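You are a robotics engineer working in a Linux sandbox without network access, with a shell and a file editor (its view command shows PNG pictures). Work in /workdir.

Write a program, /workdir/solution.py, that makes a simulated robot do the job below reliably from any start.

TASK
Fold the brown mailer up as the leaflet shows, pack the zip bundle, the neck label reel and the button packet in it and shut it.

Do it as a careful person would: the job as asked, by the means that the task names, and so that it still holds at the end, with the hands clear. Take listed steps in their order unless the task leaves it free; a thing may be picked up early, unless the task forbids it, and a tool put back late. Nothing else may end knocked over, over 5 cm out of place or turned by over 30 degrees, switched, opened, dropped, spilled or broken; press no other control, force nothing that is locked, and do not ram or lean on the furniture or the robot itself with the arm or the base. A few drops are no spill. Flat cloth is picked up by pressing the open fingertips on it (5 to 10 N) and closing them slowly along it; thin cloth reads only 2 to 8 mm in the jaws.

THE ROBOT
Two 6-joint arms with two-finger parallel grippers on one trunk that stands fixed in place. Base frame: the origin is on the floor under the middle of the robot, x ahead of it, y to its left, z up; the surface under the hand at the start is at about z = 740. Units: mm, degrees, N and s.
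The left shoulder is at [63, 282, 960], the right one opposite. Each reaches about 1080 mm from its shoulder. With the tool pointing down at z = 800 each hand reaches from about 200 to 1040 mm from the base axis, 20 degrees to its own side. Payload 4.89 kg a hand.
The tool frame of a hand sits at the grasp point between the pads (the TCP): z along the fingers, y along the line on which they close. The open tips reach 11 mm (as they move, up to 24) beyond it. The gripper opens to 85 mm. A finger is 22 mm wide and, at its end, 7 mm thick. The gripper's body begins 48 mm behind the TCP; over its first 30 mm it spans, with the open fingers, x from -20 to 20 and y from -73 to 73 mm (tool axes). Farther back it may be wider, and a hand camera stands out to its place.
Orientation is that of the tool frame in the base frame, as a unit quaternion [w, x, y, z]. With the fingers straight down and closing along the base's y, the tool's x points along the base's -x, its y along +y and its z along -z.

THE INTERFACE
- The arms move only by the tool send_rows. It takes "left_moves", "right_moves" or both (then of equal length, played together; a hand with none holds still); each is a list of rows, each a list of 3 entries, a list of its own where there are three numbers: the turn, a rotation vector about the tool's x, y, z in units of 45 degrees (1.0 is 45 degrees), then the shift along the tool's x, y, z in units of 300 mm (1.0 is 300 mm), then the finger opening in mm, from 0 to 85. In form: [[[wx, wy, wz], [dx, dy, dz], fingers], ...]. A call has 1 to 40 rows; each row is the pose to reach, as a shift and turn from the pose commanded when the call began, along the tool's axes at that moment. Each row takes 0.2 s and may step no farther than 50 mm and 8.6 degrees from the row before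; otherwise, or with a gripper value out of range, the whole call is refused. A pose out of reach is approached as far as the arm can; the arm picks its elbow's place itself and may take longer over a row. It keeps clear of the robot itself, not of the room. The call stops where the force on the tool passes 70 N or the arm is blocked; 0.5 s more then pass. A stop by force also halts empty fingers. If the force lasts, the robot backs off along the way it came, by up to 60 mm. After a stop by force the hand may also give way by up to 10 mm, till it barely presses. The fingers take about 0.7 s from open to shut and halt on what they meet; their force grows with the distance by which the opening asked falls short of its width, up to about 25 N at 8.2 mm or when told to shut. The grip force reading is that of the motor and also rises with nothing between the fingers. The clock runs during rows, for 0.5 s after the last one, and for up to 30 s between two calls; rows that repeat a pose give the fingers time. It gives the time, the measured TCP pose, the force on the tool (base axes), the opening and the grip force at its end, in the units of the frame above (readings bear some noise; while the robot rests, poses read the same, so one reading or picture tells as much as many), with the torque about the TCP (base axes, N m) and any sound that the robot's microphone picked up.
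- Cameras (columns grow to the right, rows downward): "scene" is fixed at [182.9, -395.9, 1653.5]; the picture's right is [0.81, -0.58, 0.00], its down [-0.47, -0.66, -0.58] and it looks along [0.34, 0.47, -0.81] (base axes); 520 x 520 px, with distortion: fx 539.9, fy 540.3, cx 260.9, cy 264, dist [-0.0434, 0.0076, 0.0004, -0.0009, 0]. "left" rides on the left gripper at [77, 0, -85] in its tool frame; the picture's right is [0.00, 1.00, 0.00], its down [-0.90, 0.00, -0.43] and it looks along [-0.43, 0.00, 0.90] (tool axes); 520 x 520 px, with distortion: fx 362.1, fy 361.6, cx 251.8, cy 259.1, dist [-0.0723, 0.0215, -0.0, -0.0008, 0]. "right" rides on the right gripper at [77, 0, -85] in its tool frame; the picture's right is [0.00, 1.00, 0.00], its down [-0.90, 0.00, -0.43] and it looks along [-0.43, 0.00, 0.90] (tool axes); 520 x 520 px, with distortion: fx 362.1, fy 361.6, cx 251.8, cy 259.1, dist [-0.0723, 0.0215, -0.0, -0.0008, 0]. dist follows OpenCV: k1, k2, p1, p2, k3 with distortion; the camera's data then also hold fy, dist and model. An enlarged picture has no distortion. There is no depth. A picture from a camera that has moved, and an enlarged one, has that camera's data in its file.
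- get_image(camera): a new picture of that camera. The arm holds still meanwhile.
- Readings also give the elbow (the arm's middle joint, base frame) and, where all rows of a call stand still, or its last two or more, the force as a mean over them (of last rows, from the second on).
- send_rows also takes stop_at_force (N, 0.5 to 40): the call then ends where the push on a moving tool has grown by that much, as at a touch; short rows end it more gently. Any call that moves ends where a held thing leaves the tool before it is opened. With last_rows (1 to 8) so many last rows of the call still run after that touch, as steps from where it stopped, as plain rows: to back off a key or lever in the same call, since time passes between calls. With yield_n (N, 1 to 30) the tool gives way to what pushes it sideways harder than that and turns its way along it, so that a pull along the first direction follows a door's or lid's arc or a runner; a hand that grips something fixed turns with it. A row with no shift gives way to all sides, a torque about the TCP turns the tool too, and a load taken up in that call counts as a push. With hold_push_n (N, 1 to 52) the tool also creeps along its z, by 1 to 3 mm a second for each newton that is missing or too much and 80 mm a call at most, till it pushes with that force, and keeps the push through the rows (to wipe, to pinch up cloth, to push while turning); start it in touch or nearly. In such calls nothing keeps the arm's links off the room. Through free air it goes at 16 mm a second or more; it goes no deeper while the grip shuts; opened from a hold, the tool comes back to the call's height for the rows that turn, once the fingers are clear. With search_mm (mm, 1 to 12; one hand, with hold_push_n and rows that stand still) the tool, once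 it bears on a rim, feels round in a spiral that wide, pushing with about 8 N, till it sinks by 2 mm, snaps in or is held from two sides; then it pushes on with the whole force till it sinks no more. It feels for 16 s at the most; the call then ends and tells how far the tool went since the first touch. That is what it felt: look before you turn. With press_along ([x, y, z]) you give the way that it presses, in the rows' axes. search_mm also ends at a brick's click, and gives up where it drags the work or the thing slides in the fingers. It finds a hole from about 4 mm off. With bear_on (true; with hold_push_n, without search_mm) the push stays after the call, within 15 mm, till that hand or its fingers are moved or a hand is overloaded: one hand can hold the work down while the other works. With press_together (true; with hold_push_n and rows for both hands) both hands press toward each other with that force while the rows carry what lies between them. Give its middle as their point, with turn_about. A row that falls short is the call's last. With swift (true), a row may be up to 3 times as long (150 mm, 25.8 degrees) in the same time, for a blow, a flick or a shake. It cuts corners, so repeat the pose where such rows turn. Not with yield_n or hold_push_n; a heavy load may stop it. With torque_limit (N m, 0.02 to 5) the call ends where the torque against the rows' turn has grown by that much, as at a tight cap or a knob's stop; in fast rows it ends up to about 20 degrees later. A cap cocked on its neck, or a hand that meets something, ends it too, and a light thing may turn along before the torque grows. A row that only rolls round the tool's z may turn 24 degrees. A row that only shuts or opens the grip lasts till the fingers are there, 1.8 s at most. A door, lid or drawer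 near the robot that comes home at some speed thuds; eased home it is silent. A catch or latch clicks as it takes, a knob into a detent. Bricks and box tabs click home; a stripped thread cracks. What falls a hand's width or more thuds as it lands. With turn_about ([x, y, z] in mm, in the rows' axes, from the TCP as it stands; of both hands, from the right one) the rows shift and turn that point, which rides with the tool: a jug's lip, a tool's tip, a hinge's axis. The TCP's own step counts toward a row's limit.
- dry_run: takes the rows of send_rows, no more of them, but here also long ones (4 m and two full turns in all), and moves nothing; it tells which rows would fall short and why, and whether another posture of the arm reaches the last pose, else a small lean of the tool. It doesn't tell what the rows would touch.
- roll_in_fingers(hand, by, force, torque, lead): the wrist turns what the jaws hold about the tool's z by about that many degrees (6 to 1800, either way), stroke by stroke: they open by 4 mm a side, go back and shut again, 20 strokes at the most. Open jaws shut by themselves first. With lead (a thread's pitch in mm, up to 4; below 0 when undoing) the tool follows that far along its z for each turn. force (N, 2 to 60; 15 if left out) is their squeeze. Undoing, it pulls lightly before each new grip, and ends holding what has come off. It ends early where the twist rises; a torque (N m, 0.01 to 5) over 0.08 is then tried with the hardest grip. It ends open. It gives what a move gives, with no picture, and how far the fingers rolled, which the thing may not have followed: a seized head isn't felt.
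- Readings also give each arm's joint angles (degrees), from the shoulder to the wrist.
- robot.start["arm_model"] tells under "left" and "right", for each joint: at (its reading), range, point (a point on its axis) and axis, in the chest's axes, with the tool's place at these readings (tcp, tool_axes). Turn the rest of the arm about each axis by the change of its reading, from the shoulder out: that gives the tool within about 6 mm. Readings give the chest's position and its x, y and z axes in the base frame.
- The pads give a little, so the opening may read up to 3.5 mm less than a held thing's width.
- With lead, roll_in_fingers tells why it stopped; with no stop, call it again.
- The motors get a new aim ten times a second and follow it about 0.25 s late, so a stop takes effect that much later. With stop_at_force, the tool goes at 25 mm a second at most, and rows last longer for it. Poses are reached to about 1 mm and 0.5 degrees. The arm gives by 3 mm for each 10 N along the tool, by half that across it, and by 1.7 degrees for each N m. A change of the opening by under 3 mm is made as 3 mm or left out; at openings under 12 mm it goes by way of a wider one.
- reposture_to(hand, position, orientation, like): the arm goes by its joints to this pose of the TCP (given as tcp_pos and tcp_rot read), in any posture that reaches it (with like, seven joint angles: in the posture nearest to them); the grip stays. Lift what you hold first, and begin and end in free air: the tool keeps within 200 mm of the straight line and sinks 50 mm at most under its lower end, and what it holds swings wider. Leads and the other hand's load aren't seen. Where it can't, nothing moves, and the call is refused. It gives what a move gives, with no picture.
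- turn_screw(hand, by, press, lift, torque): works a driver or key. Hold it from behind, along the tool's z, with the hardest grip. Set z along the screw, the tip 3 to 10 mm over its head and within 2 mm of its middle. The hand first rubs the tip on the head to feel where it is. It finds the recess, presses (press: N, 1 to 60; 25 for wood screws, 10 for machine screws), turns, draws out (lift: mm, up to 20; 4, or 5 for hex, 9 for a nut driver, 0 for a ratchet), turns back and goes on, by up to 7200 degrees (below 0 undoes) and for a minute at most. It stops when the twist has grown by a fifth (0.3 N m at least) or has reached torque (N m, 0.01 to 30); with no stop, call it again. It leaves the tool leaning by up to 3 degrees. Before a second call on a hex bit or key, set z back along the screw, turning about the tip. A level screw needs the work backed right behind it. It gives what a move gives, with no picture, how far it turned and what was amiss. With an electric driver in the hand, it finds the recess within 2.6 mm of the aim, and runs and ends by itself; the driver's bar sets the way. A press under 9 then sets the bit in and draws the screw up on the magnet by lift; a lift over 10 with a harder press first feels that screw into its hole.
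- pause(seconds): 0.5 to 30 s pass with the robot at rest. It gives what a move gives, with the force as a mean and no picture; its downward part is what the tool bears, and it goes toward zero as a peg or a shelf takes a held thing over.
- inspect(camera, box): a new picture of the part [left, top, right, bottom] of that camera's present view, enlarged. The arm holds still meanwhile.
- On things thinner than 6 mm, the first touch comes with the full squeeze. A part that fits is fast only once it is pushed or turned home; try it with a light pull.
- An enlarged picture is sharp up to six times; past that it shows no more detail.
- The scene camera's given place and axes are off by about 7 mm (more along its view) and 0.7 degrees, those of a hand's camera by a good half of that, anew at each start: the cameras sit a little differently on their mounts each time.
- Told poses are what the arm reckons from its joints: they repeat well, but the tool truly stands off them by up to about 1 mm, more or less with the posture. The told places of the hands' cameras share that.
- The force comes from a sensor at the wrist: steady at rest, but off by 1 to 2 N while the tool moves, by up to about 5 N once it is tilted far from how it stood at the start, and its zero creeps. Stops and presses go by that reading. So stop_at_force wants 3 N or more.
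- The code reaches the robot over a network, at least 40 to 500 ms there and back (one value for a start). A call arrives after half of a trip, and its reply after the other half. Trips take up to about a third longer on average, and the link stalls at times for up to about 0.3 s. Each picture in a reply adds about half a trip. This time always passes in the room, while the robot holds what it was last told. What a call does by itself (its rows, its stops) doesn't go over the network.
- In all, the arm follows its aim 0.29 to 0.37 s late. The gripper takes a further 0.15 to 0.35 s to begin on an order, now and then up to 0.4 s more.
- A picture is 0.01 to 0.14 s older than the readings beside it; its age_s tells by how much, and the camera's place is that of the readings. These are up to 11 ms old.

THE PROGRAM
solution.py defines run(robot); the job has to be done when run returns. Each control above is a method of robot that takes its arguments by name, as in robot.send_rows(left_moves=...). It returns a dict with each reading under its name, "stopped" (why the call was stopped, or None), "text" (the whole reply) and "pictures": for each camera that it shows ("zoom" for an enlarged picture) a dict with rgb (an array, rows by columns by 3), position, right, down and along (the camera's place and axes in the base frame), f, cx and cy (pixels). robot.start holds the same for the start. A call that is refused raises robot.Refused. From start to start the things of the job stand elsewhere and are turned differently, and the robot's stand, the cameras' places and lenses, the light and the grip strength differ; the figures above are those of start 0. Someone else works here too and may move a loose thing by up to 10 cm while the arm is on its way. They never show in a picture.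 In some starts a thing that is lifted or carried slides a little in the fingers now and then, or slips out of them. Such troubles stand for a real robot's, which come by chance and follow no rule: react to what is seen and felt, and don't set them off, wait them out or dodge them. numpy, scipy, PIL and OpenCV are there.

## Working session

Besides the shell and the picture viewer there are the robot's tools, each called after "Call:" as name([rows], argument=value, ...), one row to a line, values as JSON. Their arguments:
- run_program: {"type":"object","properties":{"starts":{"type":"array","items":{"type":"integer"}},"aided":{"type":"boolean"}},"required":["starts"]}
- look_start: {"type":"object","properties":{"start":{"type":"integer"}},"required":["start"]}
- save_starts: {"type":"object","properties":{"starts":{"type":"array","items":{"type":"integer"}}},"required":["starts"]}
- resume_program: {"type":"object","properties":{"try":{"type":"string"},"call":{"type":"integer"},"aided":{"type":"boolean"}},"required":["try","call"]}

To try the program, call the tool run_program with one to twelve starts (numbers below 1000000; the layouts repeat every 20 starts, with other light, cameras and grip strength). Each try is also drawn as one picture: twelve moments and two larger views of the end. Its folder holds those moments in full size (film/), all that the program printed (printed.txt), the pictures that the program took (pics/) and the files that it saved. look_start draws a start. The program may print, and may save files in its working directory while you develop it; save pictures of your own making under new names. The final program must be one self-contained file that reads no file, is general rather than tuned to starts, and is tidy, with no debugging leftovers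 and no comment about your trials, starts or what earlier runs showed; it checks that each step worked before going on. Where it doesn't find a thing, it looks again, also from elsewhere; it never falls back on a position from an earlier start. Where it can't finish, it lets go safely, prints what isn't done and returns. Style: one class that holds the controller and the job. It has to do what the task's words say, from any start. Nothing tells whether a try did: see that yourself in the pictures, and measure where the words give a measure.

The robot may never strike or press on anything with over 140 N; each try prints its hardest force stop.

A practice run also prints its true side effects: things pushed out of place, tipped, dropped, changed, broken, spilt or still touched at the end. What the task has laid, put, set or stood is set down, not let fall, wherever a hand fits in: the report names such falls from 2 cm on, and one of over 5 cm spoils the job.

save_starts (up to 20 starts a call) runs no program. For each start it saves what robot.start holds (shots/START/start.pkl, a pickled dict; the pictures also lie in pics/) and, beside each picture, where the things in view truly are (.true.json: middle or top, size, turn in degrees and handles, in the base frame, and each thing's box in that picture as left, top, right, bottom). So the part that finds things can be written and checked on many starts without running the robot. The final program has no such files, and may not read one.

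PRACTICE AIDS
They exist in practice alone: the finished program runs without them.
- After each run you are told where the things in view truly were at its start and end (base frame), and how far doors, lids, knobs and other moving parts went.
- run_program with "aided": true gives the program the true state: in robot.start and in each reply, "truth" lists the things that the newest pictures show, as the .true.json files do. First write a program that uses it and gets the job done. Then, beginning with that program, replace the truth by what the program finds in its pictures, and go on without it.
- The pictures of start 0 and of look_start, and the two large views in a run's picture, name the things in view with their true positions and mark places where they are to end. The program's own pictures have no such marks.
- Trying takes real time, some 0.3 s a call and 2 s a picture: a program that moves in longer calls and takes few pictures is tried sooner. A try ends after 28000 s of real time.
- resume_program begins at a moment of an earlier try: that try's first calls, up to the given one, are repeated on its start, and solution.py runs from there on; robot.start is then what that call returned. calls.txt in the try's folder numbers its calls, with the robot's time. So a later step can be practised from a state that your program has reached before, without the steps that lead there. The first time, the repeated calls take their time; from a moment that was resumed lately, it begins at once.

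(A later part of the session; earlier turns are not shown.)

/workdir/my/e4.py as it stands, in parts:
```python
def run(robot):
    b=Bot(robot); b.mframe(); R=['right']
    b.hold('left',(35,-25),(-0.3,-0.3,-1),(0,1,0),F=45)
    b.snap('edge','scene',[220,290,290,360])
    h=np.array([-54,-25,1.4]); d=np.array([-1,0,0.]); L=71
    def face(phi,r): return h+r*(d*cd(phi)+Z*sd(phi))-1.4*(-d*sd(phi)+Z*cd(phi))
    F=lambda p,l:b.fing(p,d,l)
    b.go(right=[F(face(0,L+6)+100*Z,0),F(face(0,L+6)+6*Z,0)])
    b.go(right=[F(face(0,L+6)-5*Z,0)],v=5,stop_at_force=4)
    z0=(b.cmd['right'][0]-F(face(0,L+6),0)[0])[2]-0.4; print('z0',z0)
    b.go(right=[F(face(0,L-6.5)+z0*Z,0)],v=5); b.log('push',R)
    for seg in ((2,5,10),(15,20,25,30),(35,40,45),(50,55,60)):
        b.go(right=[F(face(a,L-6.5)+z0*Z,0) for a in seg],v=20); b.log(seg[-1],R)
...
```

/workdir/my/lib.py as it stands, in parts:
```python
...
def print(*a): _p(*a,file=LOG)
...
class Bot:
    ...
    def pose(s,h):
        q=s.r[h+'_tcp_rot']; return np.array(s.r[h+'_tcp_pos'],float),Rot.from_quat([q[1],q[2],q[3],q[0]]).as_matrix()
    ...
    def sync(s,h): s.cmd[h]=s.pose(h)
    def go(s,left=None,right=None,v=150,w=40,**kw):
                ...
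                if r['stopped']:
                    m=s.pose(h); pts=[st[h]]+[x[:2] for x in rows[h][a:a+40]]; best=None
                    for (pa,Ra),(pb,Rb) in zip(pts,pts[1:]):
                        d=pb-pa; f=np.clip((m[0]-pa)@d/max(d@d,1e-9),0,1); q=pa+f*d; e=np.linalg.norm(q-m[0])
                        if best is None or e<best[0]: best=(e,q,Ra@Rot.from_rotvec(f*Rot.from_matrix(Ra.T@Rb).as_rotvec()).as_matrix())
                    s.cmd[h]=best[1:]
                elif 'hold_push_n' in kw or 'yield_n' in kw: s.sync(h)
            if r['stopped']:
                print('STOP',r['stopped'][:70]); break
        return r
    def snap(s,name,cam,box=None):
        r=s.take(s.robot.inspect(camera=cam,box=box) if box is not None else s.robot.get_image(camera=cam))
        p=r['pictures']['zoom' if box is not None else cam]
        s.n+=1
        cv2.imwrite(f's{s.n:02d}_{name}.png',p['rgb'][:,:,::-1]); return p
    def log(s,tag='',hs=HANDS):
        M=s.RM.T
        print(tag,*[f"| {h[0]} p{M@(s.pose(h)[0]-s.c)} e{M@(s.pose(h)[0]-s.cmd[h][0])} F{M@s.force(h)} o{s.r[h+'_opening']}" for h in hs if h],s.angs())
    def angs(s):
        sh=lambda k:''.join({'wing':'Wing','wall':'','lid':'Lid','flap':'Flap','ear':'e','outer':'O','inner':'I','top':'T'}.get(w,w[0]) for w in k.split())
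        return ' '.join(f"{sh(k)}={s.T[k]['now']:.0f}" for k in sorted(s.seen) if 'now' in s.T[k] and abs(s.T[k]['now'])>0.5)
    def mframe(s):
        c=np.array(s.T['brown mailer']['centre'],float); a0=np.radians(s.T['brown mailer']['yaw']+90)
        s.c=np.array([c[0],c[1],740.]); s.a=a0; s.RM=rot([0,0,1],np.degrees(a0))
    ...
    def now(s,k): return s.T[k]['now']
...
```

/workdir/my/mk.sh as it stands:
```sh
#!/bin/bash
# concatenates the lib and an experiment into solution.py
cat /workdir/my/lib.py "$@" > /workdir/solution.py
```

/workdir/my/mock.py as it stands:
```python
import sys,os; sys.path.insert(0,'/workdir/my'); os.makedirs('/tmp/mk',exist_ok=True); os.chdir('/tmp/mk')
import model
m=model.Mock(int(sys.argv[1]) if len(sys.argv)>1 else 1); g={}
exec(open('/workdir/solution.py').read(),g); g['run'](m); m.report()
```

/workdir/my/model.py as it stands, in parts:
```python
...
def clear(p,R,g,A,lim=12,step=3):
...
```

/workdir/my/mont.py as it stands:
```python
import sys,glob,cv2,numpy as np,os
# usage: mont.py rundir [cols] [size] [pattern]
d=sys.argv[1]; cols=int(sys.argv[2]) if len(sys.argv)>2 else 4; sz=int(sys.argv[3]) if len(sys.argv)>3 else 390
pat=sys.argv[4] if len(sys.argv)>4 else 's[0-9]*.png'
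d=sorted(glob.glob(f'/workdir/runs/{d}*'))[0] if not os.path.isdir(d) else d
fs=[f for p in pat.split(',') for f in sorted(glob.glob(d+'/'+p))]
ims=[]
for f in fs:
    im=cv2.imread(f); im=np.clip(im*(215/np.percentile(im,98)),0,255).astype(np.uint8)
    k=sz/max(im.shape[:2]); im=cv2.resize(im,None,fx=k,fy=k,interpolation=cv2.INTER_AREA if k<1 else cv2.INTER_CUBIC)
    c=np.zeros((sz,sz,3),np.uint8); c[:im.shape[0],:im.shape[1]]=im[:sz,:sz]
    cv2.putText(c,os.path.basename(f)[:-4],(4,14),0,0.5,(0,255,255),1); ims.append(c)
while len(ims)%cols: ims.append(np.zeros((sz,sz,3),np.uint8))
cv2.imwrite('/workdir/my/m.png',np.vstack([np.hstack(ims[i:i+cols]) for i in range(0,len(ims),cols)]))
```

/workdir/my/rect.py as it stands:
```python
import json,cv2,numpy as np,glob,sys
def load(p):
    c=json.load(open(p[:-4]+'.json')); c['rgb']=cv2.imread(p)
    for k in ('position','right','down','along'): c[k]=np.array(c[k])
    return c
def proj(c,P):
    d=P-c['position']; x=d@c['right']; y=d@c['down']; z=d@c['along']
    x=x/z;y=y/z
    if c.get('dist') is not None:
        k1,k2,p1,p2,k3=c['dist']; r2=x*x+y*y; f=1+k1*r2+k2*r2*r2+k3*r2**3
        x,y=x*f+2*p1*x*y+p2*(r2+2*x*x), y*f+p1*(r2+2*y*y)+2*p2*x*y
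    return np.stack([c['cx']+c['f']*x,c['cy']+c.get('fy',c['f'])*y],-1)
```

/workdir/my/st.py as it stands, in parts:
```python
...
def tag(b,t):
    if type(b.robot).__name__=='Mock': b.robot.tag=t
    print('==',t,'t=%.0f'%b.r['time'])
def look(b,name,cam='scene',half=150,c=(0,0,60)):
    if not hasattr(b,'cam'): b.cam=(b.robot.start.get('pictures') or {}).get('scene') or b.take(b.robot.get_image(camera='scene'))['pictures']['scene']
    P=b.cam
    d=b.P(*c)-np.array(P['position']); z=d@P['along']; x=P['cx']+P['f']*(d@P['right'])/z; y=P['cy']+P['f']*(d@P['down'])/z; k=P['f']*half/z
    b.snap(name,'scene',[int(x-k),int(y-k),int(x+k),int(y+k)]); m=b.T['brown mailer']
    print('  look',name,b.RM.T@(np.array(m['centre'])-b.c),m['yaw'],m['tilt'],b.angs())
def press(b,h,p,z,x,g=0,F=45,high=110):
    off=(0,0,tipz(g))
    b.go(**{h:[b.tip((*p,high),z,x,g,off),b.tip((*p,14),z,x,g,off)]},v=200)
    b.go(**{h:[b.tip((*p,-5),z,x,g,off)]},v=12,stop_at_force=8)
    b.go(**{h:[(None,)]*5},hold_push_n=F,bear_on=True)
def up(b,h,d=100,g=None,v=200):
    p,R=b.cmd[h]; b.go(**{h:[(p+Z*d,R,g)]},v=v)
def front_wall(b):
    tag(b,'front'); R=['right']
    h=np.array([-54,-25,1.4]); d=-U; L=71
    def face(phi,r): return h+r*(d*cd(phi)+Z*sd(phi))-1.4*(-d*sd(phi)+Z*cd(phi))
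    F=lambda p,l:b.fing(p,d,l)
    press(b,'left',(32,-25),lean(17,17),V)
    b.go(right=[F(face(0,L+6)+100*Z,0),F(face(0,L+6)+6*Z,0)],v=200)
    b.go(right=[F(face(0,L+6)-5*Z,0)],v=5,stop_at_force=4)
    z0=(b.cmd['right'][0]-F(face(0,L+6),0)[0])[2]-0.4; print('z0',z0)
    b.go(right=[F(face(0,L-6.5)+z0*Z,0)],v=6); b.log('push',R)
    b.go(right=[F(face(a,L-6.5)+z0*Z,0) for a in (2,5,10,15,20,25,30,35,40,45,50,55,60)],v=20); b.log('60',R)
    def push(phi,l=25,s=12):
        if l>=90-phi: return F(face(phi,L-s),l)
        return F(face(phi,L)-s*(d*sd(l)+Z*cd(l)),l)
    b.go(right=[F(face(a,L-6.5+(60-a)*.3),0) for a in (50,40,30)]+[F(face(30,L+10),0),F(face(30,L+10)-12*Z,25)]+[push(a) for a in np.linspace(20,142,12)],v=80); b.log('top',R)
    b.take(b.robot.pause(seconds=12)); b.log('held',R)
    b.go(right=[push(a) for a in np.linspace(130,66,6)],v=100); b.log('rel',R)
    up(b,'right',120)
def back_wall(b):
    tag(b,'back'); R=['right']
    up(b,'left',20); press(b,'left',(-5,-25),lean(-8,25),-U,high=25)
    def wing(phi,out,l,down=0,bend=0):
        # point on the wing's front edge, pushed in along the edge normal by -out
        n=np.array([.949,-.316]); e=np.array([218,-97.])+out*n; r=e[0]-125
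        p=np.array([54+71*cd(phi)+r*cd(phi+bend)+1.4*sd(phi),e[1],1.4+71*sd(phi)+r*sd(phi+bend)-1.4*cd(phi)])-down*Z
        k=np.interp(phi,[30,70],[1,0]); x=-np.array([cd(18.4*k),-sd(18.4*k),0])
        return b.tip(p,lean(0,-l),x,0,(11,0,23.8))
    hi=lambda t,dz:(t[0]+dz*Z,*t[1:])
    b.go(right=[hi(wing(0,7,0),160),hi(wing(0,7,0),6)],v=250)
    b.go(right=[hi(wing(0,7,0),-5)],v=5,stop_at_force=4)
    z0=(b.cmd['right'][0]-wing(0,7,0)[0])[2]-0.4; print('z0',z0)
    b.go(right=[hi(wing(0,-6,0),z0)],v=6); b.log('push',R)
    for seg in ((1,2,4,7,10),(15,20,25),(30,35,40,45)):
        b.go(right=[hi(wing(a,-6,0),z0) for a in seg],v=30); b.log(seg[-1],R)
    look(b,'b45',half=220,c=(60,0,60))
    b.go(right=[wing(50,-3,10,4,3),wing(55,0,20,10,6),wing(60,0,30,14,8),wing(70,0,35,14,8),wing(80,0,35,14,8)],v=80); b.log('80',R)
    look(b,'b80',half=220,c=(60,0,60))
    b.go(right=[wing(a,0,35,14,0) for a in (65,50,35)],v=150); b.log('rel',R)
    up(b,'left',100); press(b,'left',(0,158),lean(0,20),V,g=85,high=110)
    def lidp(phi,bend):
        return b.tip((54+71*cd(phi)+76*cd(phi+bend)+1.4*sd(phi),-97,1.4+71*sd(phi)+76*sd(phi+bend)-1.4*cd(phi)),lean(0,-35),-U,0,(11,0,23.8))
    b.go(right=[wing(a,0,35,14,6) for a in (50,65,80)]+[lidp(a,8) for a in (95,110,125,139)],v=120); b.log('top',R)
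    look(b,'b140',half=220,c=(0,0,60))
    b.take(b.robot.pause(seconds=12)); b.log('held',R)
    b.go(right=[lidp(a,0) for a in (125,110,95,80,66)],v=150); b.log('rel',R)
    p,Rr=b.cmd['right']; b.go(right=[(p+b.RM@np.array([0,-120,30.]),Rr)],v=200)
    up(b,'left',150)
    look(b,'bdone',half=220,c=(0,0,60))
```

Call:
run_program(starts=[1], aided=true)

```text
start 1: the program ran to its end; ended at 114 s after 36 calls; force stops 0; side effects: none; picture: runs/012_start1/film.png
truly, at the start (base frame, mm): brown mailer middle [522.0, 34.0, 741.0], turned -99.0 degrees; zip bundle middle [428.0, 399.0, 748.0], turned 126.0 degrees; brown mailer inside top [526.0, 34.0, 743.0], turned -99.0 degrees; neck label reel middle [400.0, -248.0, 748.0], turned -98.0 degrees; button packet middle [542.0, -274.0, 748.0], turned 82.0 degrees; brown mailer right lid wing middle [681.0, -99.0, 741.0], turned to 0.0 degrees (shut 90.0, open 0.0); brown mailer right back ear middle [592.0, -91.0, 741.0], turned to 0.0 degrees (shut 90.0, open 0.0); brown mailer right inner wall middle [491.0, -169.0, 741.0], turned to 0.0 degrees (shut 90.0, open 0.0); brown mailer right wall top middle [497.0, -132.0, 741.0], turned to 0.0 degrees (shut 90.0, open 0.0); brown mailer right outer wall middle [503.0, -93.0, 741.0], turned to -0.0 degrees (shut 90.0, open 0.0); brown mailer lid middle [698.0, 8.0, 741.0], turned to -0.0 degrees (shut 90.0, open 0.0); brown mailer tuck flap middle [781.0, -5.0, 741.0], turned to -0.0 degrees (shut 90.0, open 0.0); brown mailer back wall middle [611.0, 21.0, 741.0], turned to -0.0 degrees (shut 90.0, open 0.0); brown mailer left inner wall middle [553.0, 238.0, 741.0], turned to 0.0 degrees (shut 90.0, open 0.0); brown mailer left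 wall top middle [547.0, 200.0, 741.0], turned to 0.0 degrees (shut 90.0, open 0.0); brown mailer left back ear middle [626.0, 134.0, 741.0], turned to 0.0 degrees (shut 90.0, open 0.0)
truly, at the end (base frame, mm): brown mailer middle [512.0, 22.0, 742.0], turned -98.0 degrees; zip bundle middle [428.0, 399.0, 748.0], turned 126.0 degrees; brown mailer inside top [516.0, 22.0, 743.0], turned -98.0 degrees; neck label reel middle [400.0, -248.0, 748.0], turned -98.0 degrees; button packet middle [542.0, -274.0, 748.0], turned 82.0 degrees; brown mailer left front ear middle [469.0, 144.0, 775.0], turned to -0.9 degrees (shut 90.0, open 0.0); brown mailer left wall top middle [536.0, 189.0, 742.0], turned to -0.2 degrees (shut 90.0, open 0.0); brown mailer left outer wall middle [530.0, 150.0, 742.0], turned to 0.0 degrees (shut 90.0, open 0.0); brown mailer left inner wall middle [541.0, 226.0, 742.0], turned to 0.4 degrees (shut 90.0, open 0.0); brown mailer left back ear middle [615.0, 123.0, 742.0], turned to -0.0 degrees (shut 90.0, open 0.0); brown mailer front wall middle [453.0, 31.0, 776.0], turned to 82.2 degrees (shut 90.0, open 0.0); brown mailer right back ear middle [583.0, -103.0, 742.0], turned to -0.0 degrees (shut 90.0, open 0.0); brown mailer right lid wing middle [671.0, -110.0, 742.0], turned to 0.8 degrees (shut 90.0, open 0.0); brown mailer right inner wall middle [482.0, -182.0, 742.0], turned to -0.0 degrees (shut 90.0, open 0.0); brown mailer right wall top middle [488.0, -144.0, 742.0], turned to -0.0 degrees (shut 90.0, open 0.0); brown mailer left lid wing middle [702.0, 104.0, 742.0], turned to 0.1 degrees (shut 90.0, open 0.0)
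truly, parts that move: brown mailer right lid wing turns from 90 (shut) to 0 (open) degrees: 0 at the start, 0 to 1.1 on the way, 0.8 at the end; brown mailer right back ear turns from 90 (shut) to 0 (open) degrees: 0 at the start, 0 to 0 on the way, -0 at the end; brown mailer right inner wall turns from 90 (shut) to 0 (open) degrees: 0 at the start, 0 to 0 on the way, -0 at the end; brown mailer right wall top turns from 90 (shut) to 0 (open) degrees: 0 at the start, 0 to 0 on the way, -0 at the end; brown mailer right outer wall turns from 90 (shut) to 0 (open) degrees: -0 at the start, -0 to -0 on the way, 0 at the end; brown mailer lid turns from 90 (shut) to 0 (open) degrees: -0 at the start, -0.9 to 4.7 on the way, -0.6 at the end; brown mailer tuck flap turns from 90 (shut) to 0 (open) degrees: -0 at the start, -0 to 0.6 on the way, 0.6 at the end; brown mailer back wall turns from 90 (shut) to 0 (open) degrees: -0 at the start, -0 to 6.7 on the way, 0.3 at the end
```

```bash
cd /workdir; cat runs/012_start1/log.txt | cut -c1-200; python3 my/mont.py 012 4 390; cat runs/012_start1/calls.txt | tr '\n' ';'
```

```text
== front t=0
STOP stopped in row 6 (left hand): the force on the tool changed by as much
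STOP stopped in row 8 (right hand): the force on the tool changed by as muc
z0 -0.19999999999995455
push | r p[-134.9  -25.3   24. ] e[-5.4 -0.3  0.4] F[-13.4   1.7   5.2] o0.0 
60 | r p[-100.5  -24.9   80.1] e[-2.1  0.1 -0.1] F[-4.7 -0.1  0.6] o0.0 f=60
top | r p[-30.3 -25.4  58.6] e[-1.9 -0.4  2.9] F[-5.1 -0.6  7. ] o0.0 f=138 lfe=-6 rfe=-6
held | r p[-29.8 -25.7  58.1] e[-1.5 -0.7  2.4] F[-4.5 -0.9  5.9] o0.0 f=139 lfe=-8 rfe=-8
rel | r p[-100.   -25.6   71.6] e[-0.7 -0.6 -0.1] F[ 0.  -1.5  1.7] o0.0 f=82 lfe=-1 rfe=-1
== back t=46
STOP stopped in row 3 (left hand): the force on the tool changed by as much
STOP stopped in row 11 (right hand): the force on the tool changed by as mu
z0 -0.09999999999993181
push | r p[224.1 -98.3  24.1] e[1.4 0.2 0.4] F[ 4.4 -2.6  0.6] o0.0 f=82 lfe=-1 rfe=-1
10 | r p[222.  -98.5  51.4] e[1.5 0.1 0.2] F[ 3.9 -2.1 -1. ] o0.0 b=7 f=82 lfe=-1 Lid=5 rfe=-1 rLidWing=1
25 | r p[208.4 -97.8  90.6] e[-0.1  0.8 -0.1] F[ 0.4 -0.3 -0.3] o0.0 b=1 f=82 lfe=-1 Lid=-1 rfe=-1 rLidWing=1 tFlap=1
45 | r p[177.5 -97.  135.7] e[-0.2  0.3 -0.3] F[ 0.4 -0.2 -0.1] o0.0 b=1 f=82 lfe=-1 Lid=-1 rfe=-1 rLidWing=1
  look b45 [-7.8 -8.3  1. ] -98.0 0 b=1 f=82 lfe=-1 Lid=-1 rfe=-1 rLidWing=1
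80 | r p[  82.4 -110.4  169.4] e[ 0.4  0.3 -0.1] F[-0.9 -3.2 -0.4] o0.0 b=1 f=82 lfe=-1 Lid=-1 rfe=-1
  look b80 [-7.8 -8.3  1. ] -98.0 0 b=1 f=82 lfe=-1 Lid=-1 rfe=-1
rel | r p[ 199.4 -112.3   98.4] e[-0.4  0.4  0. ] F[-2.1 -2.5  0.4] o0.0 b=1 f=82 lfe=-1 Lid=-1 rfe=-1 rLidWing=1 tFlap=1
STOP stopped in row 3 (left hand): the force on the tool changed by as much
top | r p[ -51.8 -112.1  109.8] e[-0.4 -1.4 -0.1] F[-1.1 -2.1  0. ] o0.0 f=82 lfe=-1 rfe=-1
  look b140 [ -8.5 -10.5   2. ] -98.0 0 f=82 lfe=-1 rfe=-1
held | r p[ -51.7 -112.   109.8] e[-0.3 -1.3 -0.1] F[-1.4 -2.5  0.6] o0.0 f=82 lfe=-1 rfe=-1
rel | r p[ 125.5 -110.6  154.1] e[-0.6  0.  -0.5] F[-2.2 -3.2  0.1] o0.0 f=82 lfe=-1 Lid=-1 rLidWing=1
  look bdone [ -8.  -13.4   2. ] -98.0 0 f=82 lfe=-1 rLidWing=1
1 4.1 s send_rows;2 6.3 s send_rows;3 8.4 s send_rows;4 12.1 s send_rows;5 14.7 s send_rows;6 17.9 s send_rows;7 23.8 s send_rows;8 29.1 s send_rows;9 41.9 s pause;10 44.2 s send_rows;11 45.9 s send_rows;12 47.1 s send_rows;13 50.6 s send_rows;14 52.3 s send_rows;15 54.4 s send_rows;16 58.5 s send_rows;17 61.5 s send_rows;18 64.8 s send_rows;19 67.3 s send_rows;20 70.1 s send_rows;21 73.6 s send_rows;22 73.9 s inspect;23 77.1 s send_rows;24 77.5 s inspect;25 79.9 s send_rows;26 81.5 s send_rows;27 85.6 s send_rows;28 87.1 s send_rows;29 89.2 s send_rows;30 93.2 s send_rows;31 93.6 s inspect;32 106.7 s pause;33 109.7 s send_rows;34 111.6 s send_rows;35 113.5 s send_rows;36 113.9 s inspect;
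```

View /workdir/my/m.png

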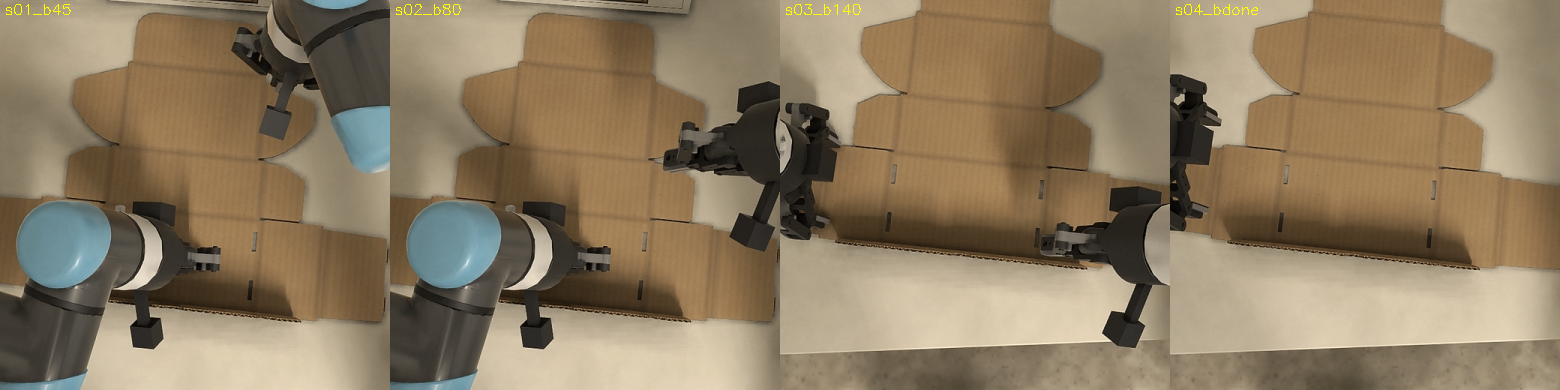

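```bash
cd /workdir/my
python3 - <<'EOF'
s=open('lib.py').read()
s=s.replace("""for h in hs if h],s.angs())""","""for h in hs if h],'c',(M@(np.array(s.T['brown mailer']['centre'])-s.c)).round(),s.T['brown mailer']['yaw'],s.angs())""")
s=s.replace("print('STOP',r['stopped'][:70]); break","\n                if 'changed by as' not in r['stopped']: print('STOP',r['stopped'][:200])\n                break")
s=s.replace("abs(s.T[k]['now'])>0.5)\n    def mframe","abs(s.T[k]['now'])>1.5)\n    def mframe")
open('lib.py','w').write(s)
s=open('st.py').read()
s=s.replace("    b.go(**{h:[(None,)]*5},hold_push_n=F,bear_on=True)\n","    up(b,h,-(F-8)*.3,v=40); b.log('press',[h])\n")
s=s.replace("F=45,high","F=40,high")
s=s.replace("""    b.go(right=[hi(wing(0,-6,0),z0)],v=6); b.log('push',R)
""","""    b.go(right=[hi(wing(0,-12,0),z0)],v=6,stop_at_force=4); b.log('edge',R)
    n=b.RM@np.array([.949,-.316,0]); off=(b.pose('right')[0]-wing(0,0,0)[0])@n; print('off',off); b.c=b.c+n*off
    b.go(right=[hi(wing(0,-6,0),z0)],v=6); b.log('push',R)
""")
s=s.replace("    look(b,'b45',half=220,c=(60,0,60))\n","    look(b,'b45',half=220,c=(60,0,60))\n    if type(b.robot).__name__!='Mock' and b.T['lid']['centre'][2]<770: raise SystemExit\n")
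s=s.replace("    tag(b,'back'); R=['right']\n    up(b,'left',20);","    tag(b,'back'); R=['right']\n    up(b,'left',30);")
open('st.py','w').write(s)
EOF
cat > x1.py <<'EOF'
def run(robot):
    b=Bot(robot); b.mframe()
    try: front_wall(b); back_wall(b)
    except SystemExit: pass
EOF
./mk.sh st.py x1.py; python3 mock.py
```

```text
front         chest     4.2 call 8 right
front         gap      18.8 call 8 lknu2--grip
back          gap      18.8 call 13 lcap3-grip
time 112 calls 38
```

Call:
run_program(starts=[1], aided=true)

```text
start 1: the program ran to its end; ended at 74 s after 23 calls; force stops 0; side effects: trims box is still touched; picture: runs/013_start1/film.png
truly, at the start (base frame, mm): brown mailer middle [522.0, 34.0, 741.0], turned -99.0 degrees; zip bundle middle [428.0, 399.0, 748.0], turned 126.0 degrees; brown mailer inside top [526.0, 34.0, 743.0], turned -99.0 degrees; neck label reel middle [400.0, -248.0, 748.0], turned -98.0 degrees; button packet middle [542.0, -274.0, 748.0], turned 82.0 degrees; brown mailer right lid wing middle [681.0, -99.0, 741.0], turned to 0.0 degrees (shut 90.0, open 0.0); brown mailer right back ear middle [592.0, -91.0, 741.0], turned to 0.0 degrees (shut 90.0, open 0.0); brown mailer right inner wall middle [491.0, -169.0, 741.0], turned to 0.0 degrees (shut 90.0, open 0.0); brown mailer right wall top middle [497.0, -132.0, 741.0], turned to 0.0 degrees (shut 90.0, open 0.0); brown mailer right outer wall middle [503.0, -93.0, 741.0], turned to -0.0 degrees (shut 90.0, open 0.0); brown mailer lid middle [698.0, 8.0, 741.0], turned to -0.0 degrees (shut 90.0, open 0.0); brown mailer tuck flap middle [781.0, -5.0, 741.0], turned to -0.0 degrees (shut 90.0, open 0.0); brown mailer back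 wall middle [611.0, 21.0, 741.0], turned to -0.0 degrees (shut 90.0, open 0.0); brown mailer left inner wall middle [553.0, 238.0, 741.0], turned to 0.0 degrees (shut 90.0, open 0.0); brown mailer left wall top middle [547.0, 200.0, 741.0], turned to 0.0 degrees (shut 90.0, open 0.0); brown mailer left back ear middle [626.0, 134.0, 741.0], turned to 0.0 degrees (shut 90.0, open 0.0)
truly, at the end (base frame, mm): brown mailer middle [521.0, 37.0, 741.0], turned -98.0 degrees; neck label reel middle [400.0, -248.0, 748.0], turned -98.0 degrees; button packet middle [542.0, -274.0, 748.0], turned 82.0 degrees; brown mailer front wall middle [433.0, 50.0, 742.0], turned to 1.0 degrees (shut 90.0, open 0.0); brown mailer back wall middle [610.0, 23.0, 741.0], turned to -0.0 degrees (shut 90.0, open 0.0); brown mailer right outer wall middle [502.0, -91.0, 742.0], turned to 0.0 degrees (shut 90.0, open 0.0); brown mailer right front ear middle [417.0, -63.0, 742.0], turned to 0.0 degrees (shut 90.0, open 0.0); brown mailer right lid wing middle [680.0, -97.0, 742.0], turned to 0.3 degrees (shut 90.0, open 0.0); brown mailer right back ear middle [592.0, -89.0, 742.0], turned to 0.0 degrees (shut 90.0, open 0.0); brown mailer left outer wall middle [540.0, 164.0, 741.0], turned to -0.0 degrees (shut 90.0, open 0.0); brown mailer right wall top middle [496.0, -129.0, 742.0], turned to -0.0 degrees (shut 90.0, open 0.0); brown mailer left back ear middle [625.0, 136.0, 742.0], turned to 0.0 degrees (shut 90.0, open 0.0); brown mailer lid middle [697.0, 10.0, 742.0], turned to 0.2 degrees (shut 90.0, open 0.0); brown mailer tuck flap middle [780.0, -2.0, 742.0], turned to 0.0 degrees (shut 90.0, open 0.0); brown mailer left wall top middle [546.0, 203.0, 742.0], turned to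 0.0 degrees (shut 90.0, open 0.0); brown mailer right inner wall middle [491.0, -167.0, 742.0], turned to -0.0 degrees (shut 90.0, open 0.0)
truly, parts that move: brown mailer right lid wing turns from 90 (shut) to 0 (open) degrees: 0 at the start, 0 to 0.4 on the way, 0.3 at the end; brown mailer right back ear turns from 90 (shut) to 0 (open) degrees: 0 at the start, 0 to 0 on the way, 0 at the end; brown mailer right inner wall turns from 90 (shut) to 0 (open) degrees: 0 at the start, 0 to 0 on the way, -0 at the end; brown mailer right wall top turns from 90 (shut) to 0 (open) degrees: 0 at the start, 0 to 0 on the way, -0 at the end; brown mailer right outer wall turns from 90 (shut) to 0 (open) degrees: -0 at the start, -0 to -0 on the way, 0 at the end; brown mailer lid turns from 90 (shut) to 0 (open) degrees: -0 at the start, -0 to 0.2 on the way, 0.2 at the end; brown mailer tuck flap turns from 90 (shut) to 0 (open) degrees: -0 at the start, -0 to -0 on the way, 0 at the end; brown mailer back wall turns from 90 (shut) to 0 (open) degrees: -0 at the start, -0 to -0 on the way, -0 at the end
```

```bash
cd /workdir; cat runs/013_start1/log.txt | cut -c1-200; python3 my/mont.py 013 4 390; tail -n 1 runs/013_start1/calls.txt
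```

```text
== front t=0
press | l p[ 39.2 -18.4  28.2] e[ 0.5 -0.1  8.9] F[-6.9 -1.5 23.9] o0.0 c [0. 0. 1.] -99.0 
z0 -0.2999999999999773
push | r p[-131.2  -25.6   23.9] e[-1.7 -0.6  0.4] F[-5.4  0.6  3.5] o0.0 c [4. 1. 1.] -98.0 
60 | r p[-98.8 -25.7  79.8] e[-0.3 -0.7 -0.3] F[-0.8  0.7 -0.6] o0.0 c [5. 1. 1.] -98.0 
top | r p[-28.7 -25.4  55.9] e[-0.3 -0.4  0.2] F[-0.2 -1.2  1.7] o0.0 c [5. 1. 1.] -98.0 
held | r p[-28.8 -25.5  55.8] e[-0.4 -0.5  0.1] F[-0.2 -0.9  1.7] o0.0 c [5. 1. 1.] -98.0 
rel | r p[-99.6 -25.4  72. ] e[-0.3 -0.4  0.3] F[-0.1 -0.6  2. ] o0.0 c [5. 1. 1.] -98.0 
== back t=46
press | l p[ -6.7 -15.   26. ] e[ 1.3 -0.  19.2] F[-6.7  1.  27. ] o0.0 c [5. 1. 1.] -98.0 
z0 -0.4
edge | r p[ 232.4 -101.8   24.1] e[-0.  -0.   0.4] F[-0.8 -0.3  0.1] o0.0 c [4. 1. 1.] -98.0 
off 4.16674532055483
push | r p[224.2 -99.5  24.1] e[ 1.5 -1.   0.7] F[ 2.9 -1.5  2.3] o0.0 c [-4.  3.  1.] -99.0 
10 | r p[220.5 -99.   50.1] e[-0.1 -0.4 -0.8] F[-0.5 -0.3 -0.3] o0.0 c [-5.  4.  2.] -98.0 
25 | r p[208.6 -99.   90.4] e[ 0.1 -0.4 -0. ] F[-0.4 -0.3 -0.3] o0.0 c [-5.  4.  1.] -98.0 
45 | r p[177.9 -97.8 134.8] e[ 0.2 -0.5 -0.9] F[ 0.6 -0.6 -0.1] o0.0 c [-5.  4.  1.] -98.0 
  look b45 [-5.4  4.1  1. ] -98.0 0 
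23 73.8 s inspect
```

View /workdir/my/m.png

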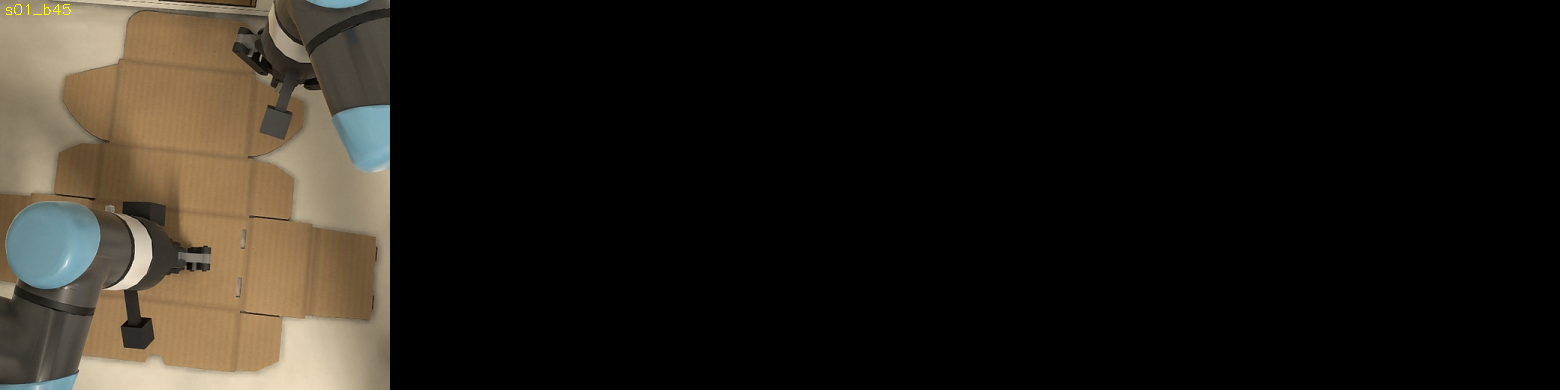

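```bash
cd /workdir; cat runs/013_start1/calls.txt | tr '\n' ';'; ls runs/013_start1/film; python3 my/mont.py 013 4 390 'film/*'
```

```text
1 4.1 s send_rows;2 6.3 s send_rows;3 7.8 s send_rows;4 11.5 s send_rows;5 14.3 s send_rows;6 17.6 s send_rows;7 23.4 s send_rows;8 28.7 s send_rows;9 41.6 s pause;10 43.9 s send_rows;11 45.5 s send_rows;12 46.7 s send_rows;13 50.1 s send_rows;14 52.8 s send_rows;15 54.3 s send_rows;16 57.5 s send_rows;17 60.3 s send_rows;18 62.4 s send_rows;19 64.6 s send_rows;20 67.2 s send_rows;21 70.0 s send_rows;22 73.5 s send_rows;23 73.8 s inspect;00_0s.png
01_6s.png
02_11s.png
03_18s.png
04_23s.png
05_29s.png
06_47s.png
07_53s.png
08_60s.png
09_67s.png
10_73s.png
11_74s.png
```

View /workdir/my/m.png

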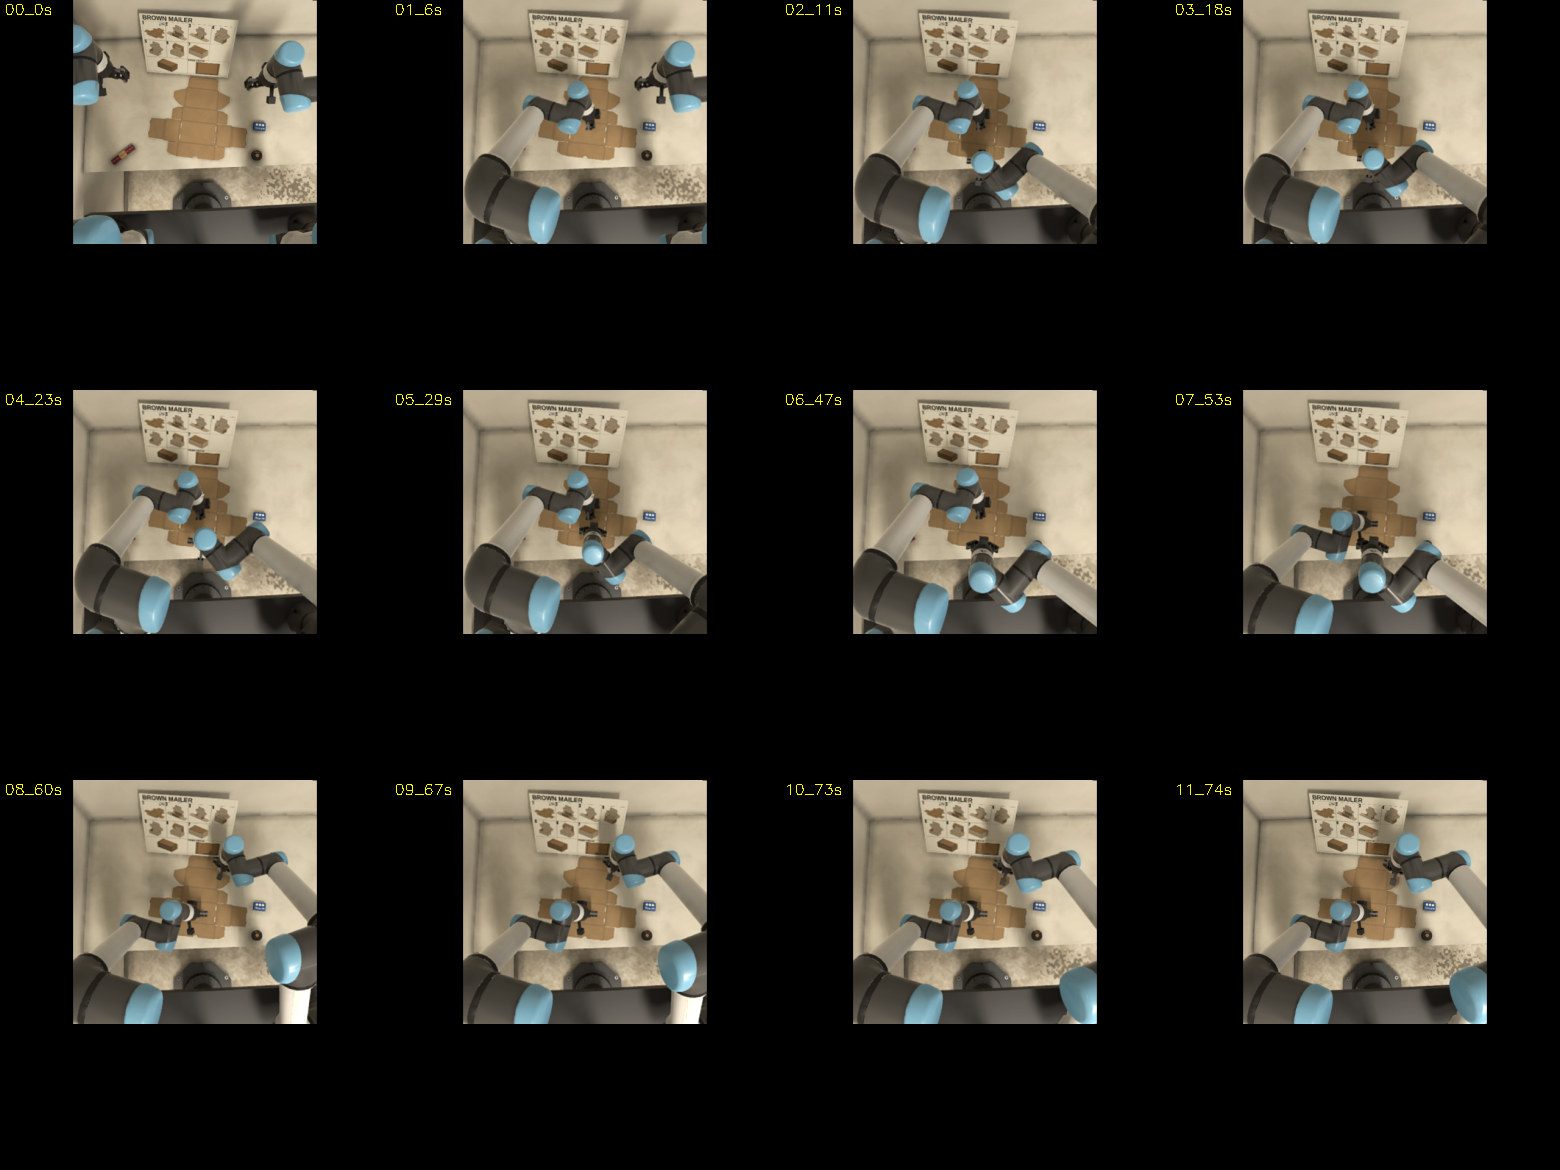

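```bash
cd /workdir/my
python3 - <<'EOF'
s=open('st.py').read()
s=s.replace("    up(b,h,-(F-8)*.3,v=40); b.log('press',[h])\n","    b.go(**{h:[(None,)]*5},hold_push_n=F,bear_on=True,press_along=(-b.cmd[h][1][2]).tolist()); b.log('press',[h])\n")
s=s.replace("def front_wall","def unpress(b,h,d=100):\n    up(b,h,d+12); b.sync(h)\ndef front_wall")
s=s.replace("F=40,high","F=45,high")
s=s.replace("up(b,'left',30); press","unpress(b,'left',25); press").replace("up(b,'left',100); press","unpress(b,'left',100); press").replace("up(b,'left',150)","unpress(b,'left',150)")
s=s.replace("b.log('60',R)\n","b.log('60',R)\n    need(b,b.now('front wall')>40)\n")
s=s.replace("    if type(b.robot).__name__!='Mock' and b.T['lid']['centre'][2]<770: raise SystemExit\n","    need(b,b.T['lid']['centre'][2]>770)\n")
s=s.replace("def look(","def need(b,ok):\n    if not ok and type(b.robot).__name__!='Mock': raise SystemExit\ndef look(")
s=s.replace("    b.go(right=[F(face(0,L+6)+100*Z,0),F","    b.snap('edge','scene',[220,290,290,360])\n    b.go(right=[F(face(0,L+6)+100*Z,0),F")
s=s.replace("b.log('push',R)","b.log('push')")
open('st.py','w').write(s)
s=open('mont.py').read()
s=s.replace("for f in fs:\n    im=cv2.imread(f);","for f in fs:\n    im=cv2.imread(f)\n    if '/film/' in f: w=im.shape[1]; h=im.shape[0]; im=im[:,(w-h)//2:(w+h)//2]\n    pass;")
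open('mont.py','w').write(s)
EOF
./mk.sh st.py x1.py; python3 mock.py
```

```text
Traceback (most recent call last):
  File "/workdir/my/mock.py", line 4, in <module>
    exec(open('/workdir/solution.py').read(),g); g['run'](m); m.report()
                                                 ~~~~~~~~^^^
  File "<string>", line 184, in run
  File "<string>", line 141, in front_wall
  File "<string>", line 102, in now
KeyError: 'front wall'
```

Call:
run_program(starts=[1], aided=true)

```text
start 1: the program ran to its end; ended at 25 s after 8 calls; force stops 0; side effects: trims box is still touched; picture: runs/014_start1/film.png
truly, at the start (base frame, mm): brown mailer middle [522.0, 34.0, 741.0], turned -99.0 degrees; zip bundle middle [428.0, 399.0, 748.0], turned 126.0 degrees; brown mailer inside top [526.0, 34.0, 743.0], turned -99.0 degrees; neck label reel middle [400.0, -248.0, 748.0], turned -98.0 degrees; button packet middle [542.0, -274.0, 748.0], turned 82.0 degrees; brown mailer right lid wing middle [681.0, -99.0, 741.0], turned to 0.0 degrees (shut 90.0, open 0.0); brown mailer right back ear middle [592.0, -91.0, 741.0], turned to 0.0 degrees (shut 90.0, open 0.0); brown mailer right inner wall middle [491.0, -169.0, 741.0], turned to 0.0 degrees (shut 90.0, open 0.0); brown mailer right wall top middle [497.0, -132.0, 741.0], turned to 0.0 degrees (shut 90.0, open 0.0); brown mailer right outer wall middle [503.0, -93.0, 741.0], turned to -0.0 degrees (shut 90.0, open 0.0); brown mailer lid middle [698.0, 8.0, 741.0], turned to -0.0 degrees (shut 90.0, open 0.0); brown mailer tuck flap middle [781.0, -5.0, 741.0], turned to -0.0 degrees (shut 90.0, open 0.0); brown mailer back wall middle [611.0, 21.0, 741.0], turned to -0.0 degrees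 (shut 90.0, open 0.0); brown mailer left inner wall middle [553.0, 238.0, 741.0], turned to 0.0 degrees (shut 90.0, open 0.0); brown mailer left wall top middle [547.0, 200.0, 741.0], turned to 0.0 degrees (shut 90.0, open 0.0); brown mailer left back ear middle [626.0, 134.0, 741.0], turned to 0.0 degrees (shut 90.0, open 0.0)
truly, at the end (base frame, mm): brown mailer middle [524.0, 34.0, 741.0], turned -99.0 degrees; zip bundle middle [428.0, 399.0, 748.0], turned 126.0 degrees; brown mailer inside top [528.0, 34.0, 743.0], turned -99.0 degrees; button packet middle [542.0, -274.0, 748.0], turned 82.0 degrees; brown mailer back wall middle [612.0, 21.0, 742.0], turned to 0.0 degrees (shut 90.0, open 0.0); brown mailer front wall middle [436.0, 48.0, 743.0], turned to 2.3 degrees (shut 90.0, open 0.0); brown mailer right back ear middle [594.0, -91.0, 742.0], turned to 0.0 degrees (shut 90.0, open 0.0); brown mailer right front ear middle [420.0, -65.0, 743.0], turned to 0.0 degrees (shut 90.0, open 0.0); brown mailer right outer wall middle [505.0, -93.0, 742.0], turned to 0.0 degrees (shut 90.0, open 0.0); brown mailer lid middle [699.0, 8.0, 742.0], turned to -0.0 degrees (shut 90.0, open 0.0); brown mailer left back ear middle [628.0, 134.0, 742.0], turned to 0.0 degrees (shut 90.0, open 0.0); brown mailer left outer wall middle [543.0, 162.0, 742.0], turned to 0.0 degrees (shut 90.0, open 0.0); brown mailer right wall top middle [499.0, -132.0, 742.0], turned to -0.0 degrees (shut 90.0, open 0.0); brown mailer left front ear middle [454.0, 160.0, 743.0], turned to 0.0 degrees (shut 90.0, open 0.0); brown mailer right lid wing middle [683.0, -99.0, 742.0], turned to 0.0 degrees (shut 90.0, open 0.0); brown mailer left lid wing middle [715.0, 115.0, 742.0], turned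 to 0.0 degrees (shut 90.0, open 0.0)
truly, parts that move: brown mailer right lid wing turns from 90 (shut) to 0 (open) degrees: 0 at the start, 0 to 0 on the way, 0 at the end; brown mailer right back ear turns from 90 (shut) to 0 (open) degrees: 0 at the start, 0 to 0 on the way, 0 at the end; brown mailer right inner wall turns from 90 (shut) to 0 (open) degrees: 0 at the start, 0 to 0 on the way, 0 at the end; brown mailer right wall top turns from 90 (shut) to 0 (open) degrees: 0 at the start, 0 to 0 on the way, -0 at the end; brown mailer right outer wall turns from 90 (shut) to 0 (open) degrees: -0 at the start, -0 to -0 on the way, 0 at the end; brown mailer lid turns from 90 (shut) to 0 (open) degrees: -0 at the start, -0 to -0 on the way, -0 at the end; brown mailer tuck flap turns from 90 (shut) to 0 (open) degrees: -0 at the start, -0 to -0 on the way, -0 at the end; brown mailer back wall turns from 90 (shut) to 0 (open) degrees: -0 at the start, -0 to -0 on the way, 0 at the end
```

```bash
cd /workdir; cat runs/014_start1/log.txt | cut -c1-220; python3 my/mont.py 014 5 312; tail -n 1 runs/014_start1/calls.txt
```

```text
== front t=0
press | l p[ 39.4 -18.5  27.9] e[0. 0. 0.] F[-11.3  -0.8  44.5] o0.0 c [0. 0. 1.] -99.0 
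z0 -0.09999999999993181
push | l p[ 39.6 -18.3  28. ] e[0.2 0.1 0.1] F[-10.4  -0.9  43.6] o0.0 | r p[-135.   -25.6   24. ] e[-5.5 -0.6  0.3] F[-12.2  -0.8   4.4] o0.0 c [1. 0. 1.] -99.0 
60 | r p[-98.7 -25.6  80.1] e[-0.3 -0.6 -0.2] F[-0.4  0.4  0. ] o0.0 c [2. 0. 1.] -99.0 f=2
8 24.7 s send_rows
```

View /workdir/my/m.png

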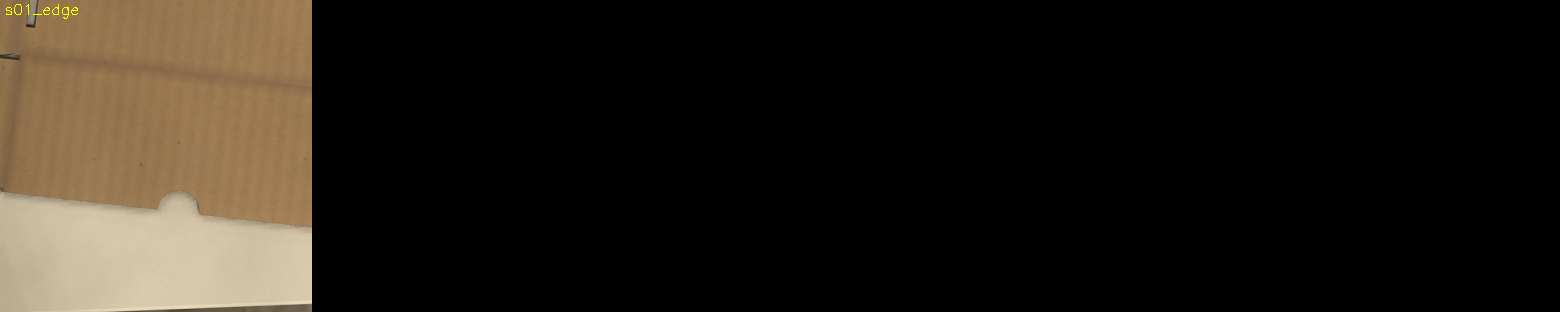

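```bash
cd /workdir/my
cat > g2.py <<'EOF'
from rect import *
# top view of start 1 near the front edge
c=load('/workdir/shots/1/pics/000_scene.png')
xs=np.arange(900,100,-1.); ys=np.arange(700,-500,-1.)
G=np.stack([*np.meshgrid(xs,ys,indexing='ij'),np.full((len(xs),len(ys)),740.)],-1)
uv=proj(c,G.reshape(-1,3)).reshape(len(xs),len(ys),2).astype(np.float32)
im=cv2.remap(c['rgb'],uv[...,0],uv[...,1],cv2.INTER_CUBIC)
for x in range(200,900,50): cv2.line(im,(0,900-x),(1200,900-x),(0,255,0),1); cv2.putText(im,str(x),(0,900-x),0,.5,(0,0,255))
cv2.circle(im,(700-34,900-522),3,(0,0,255),-1)
cv2.imwrite('m.png',im[100:700,:1100])
EOF
python3 g2.py
```

```text
(no output)
```

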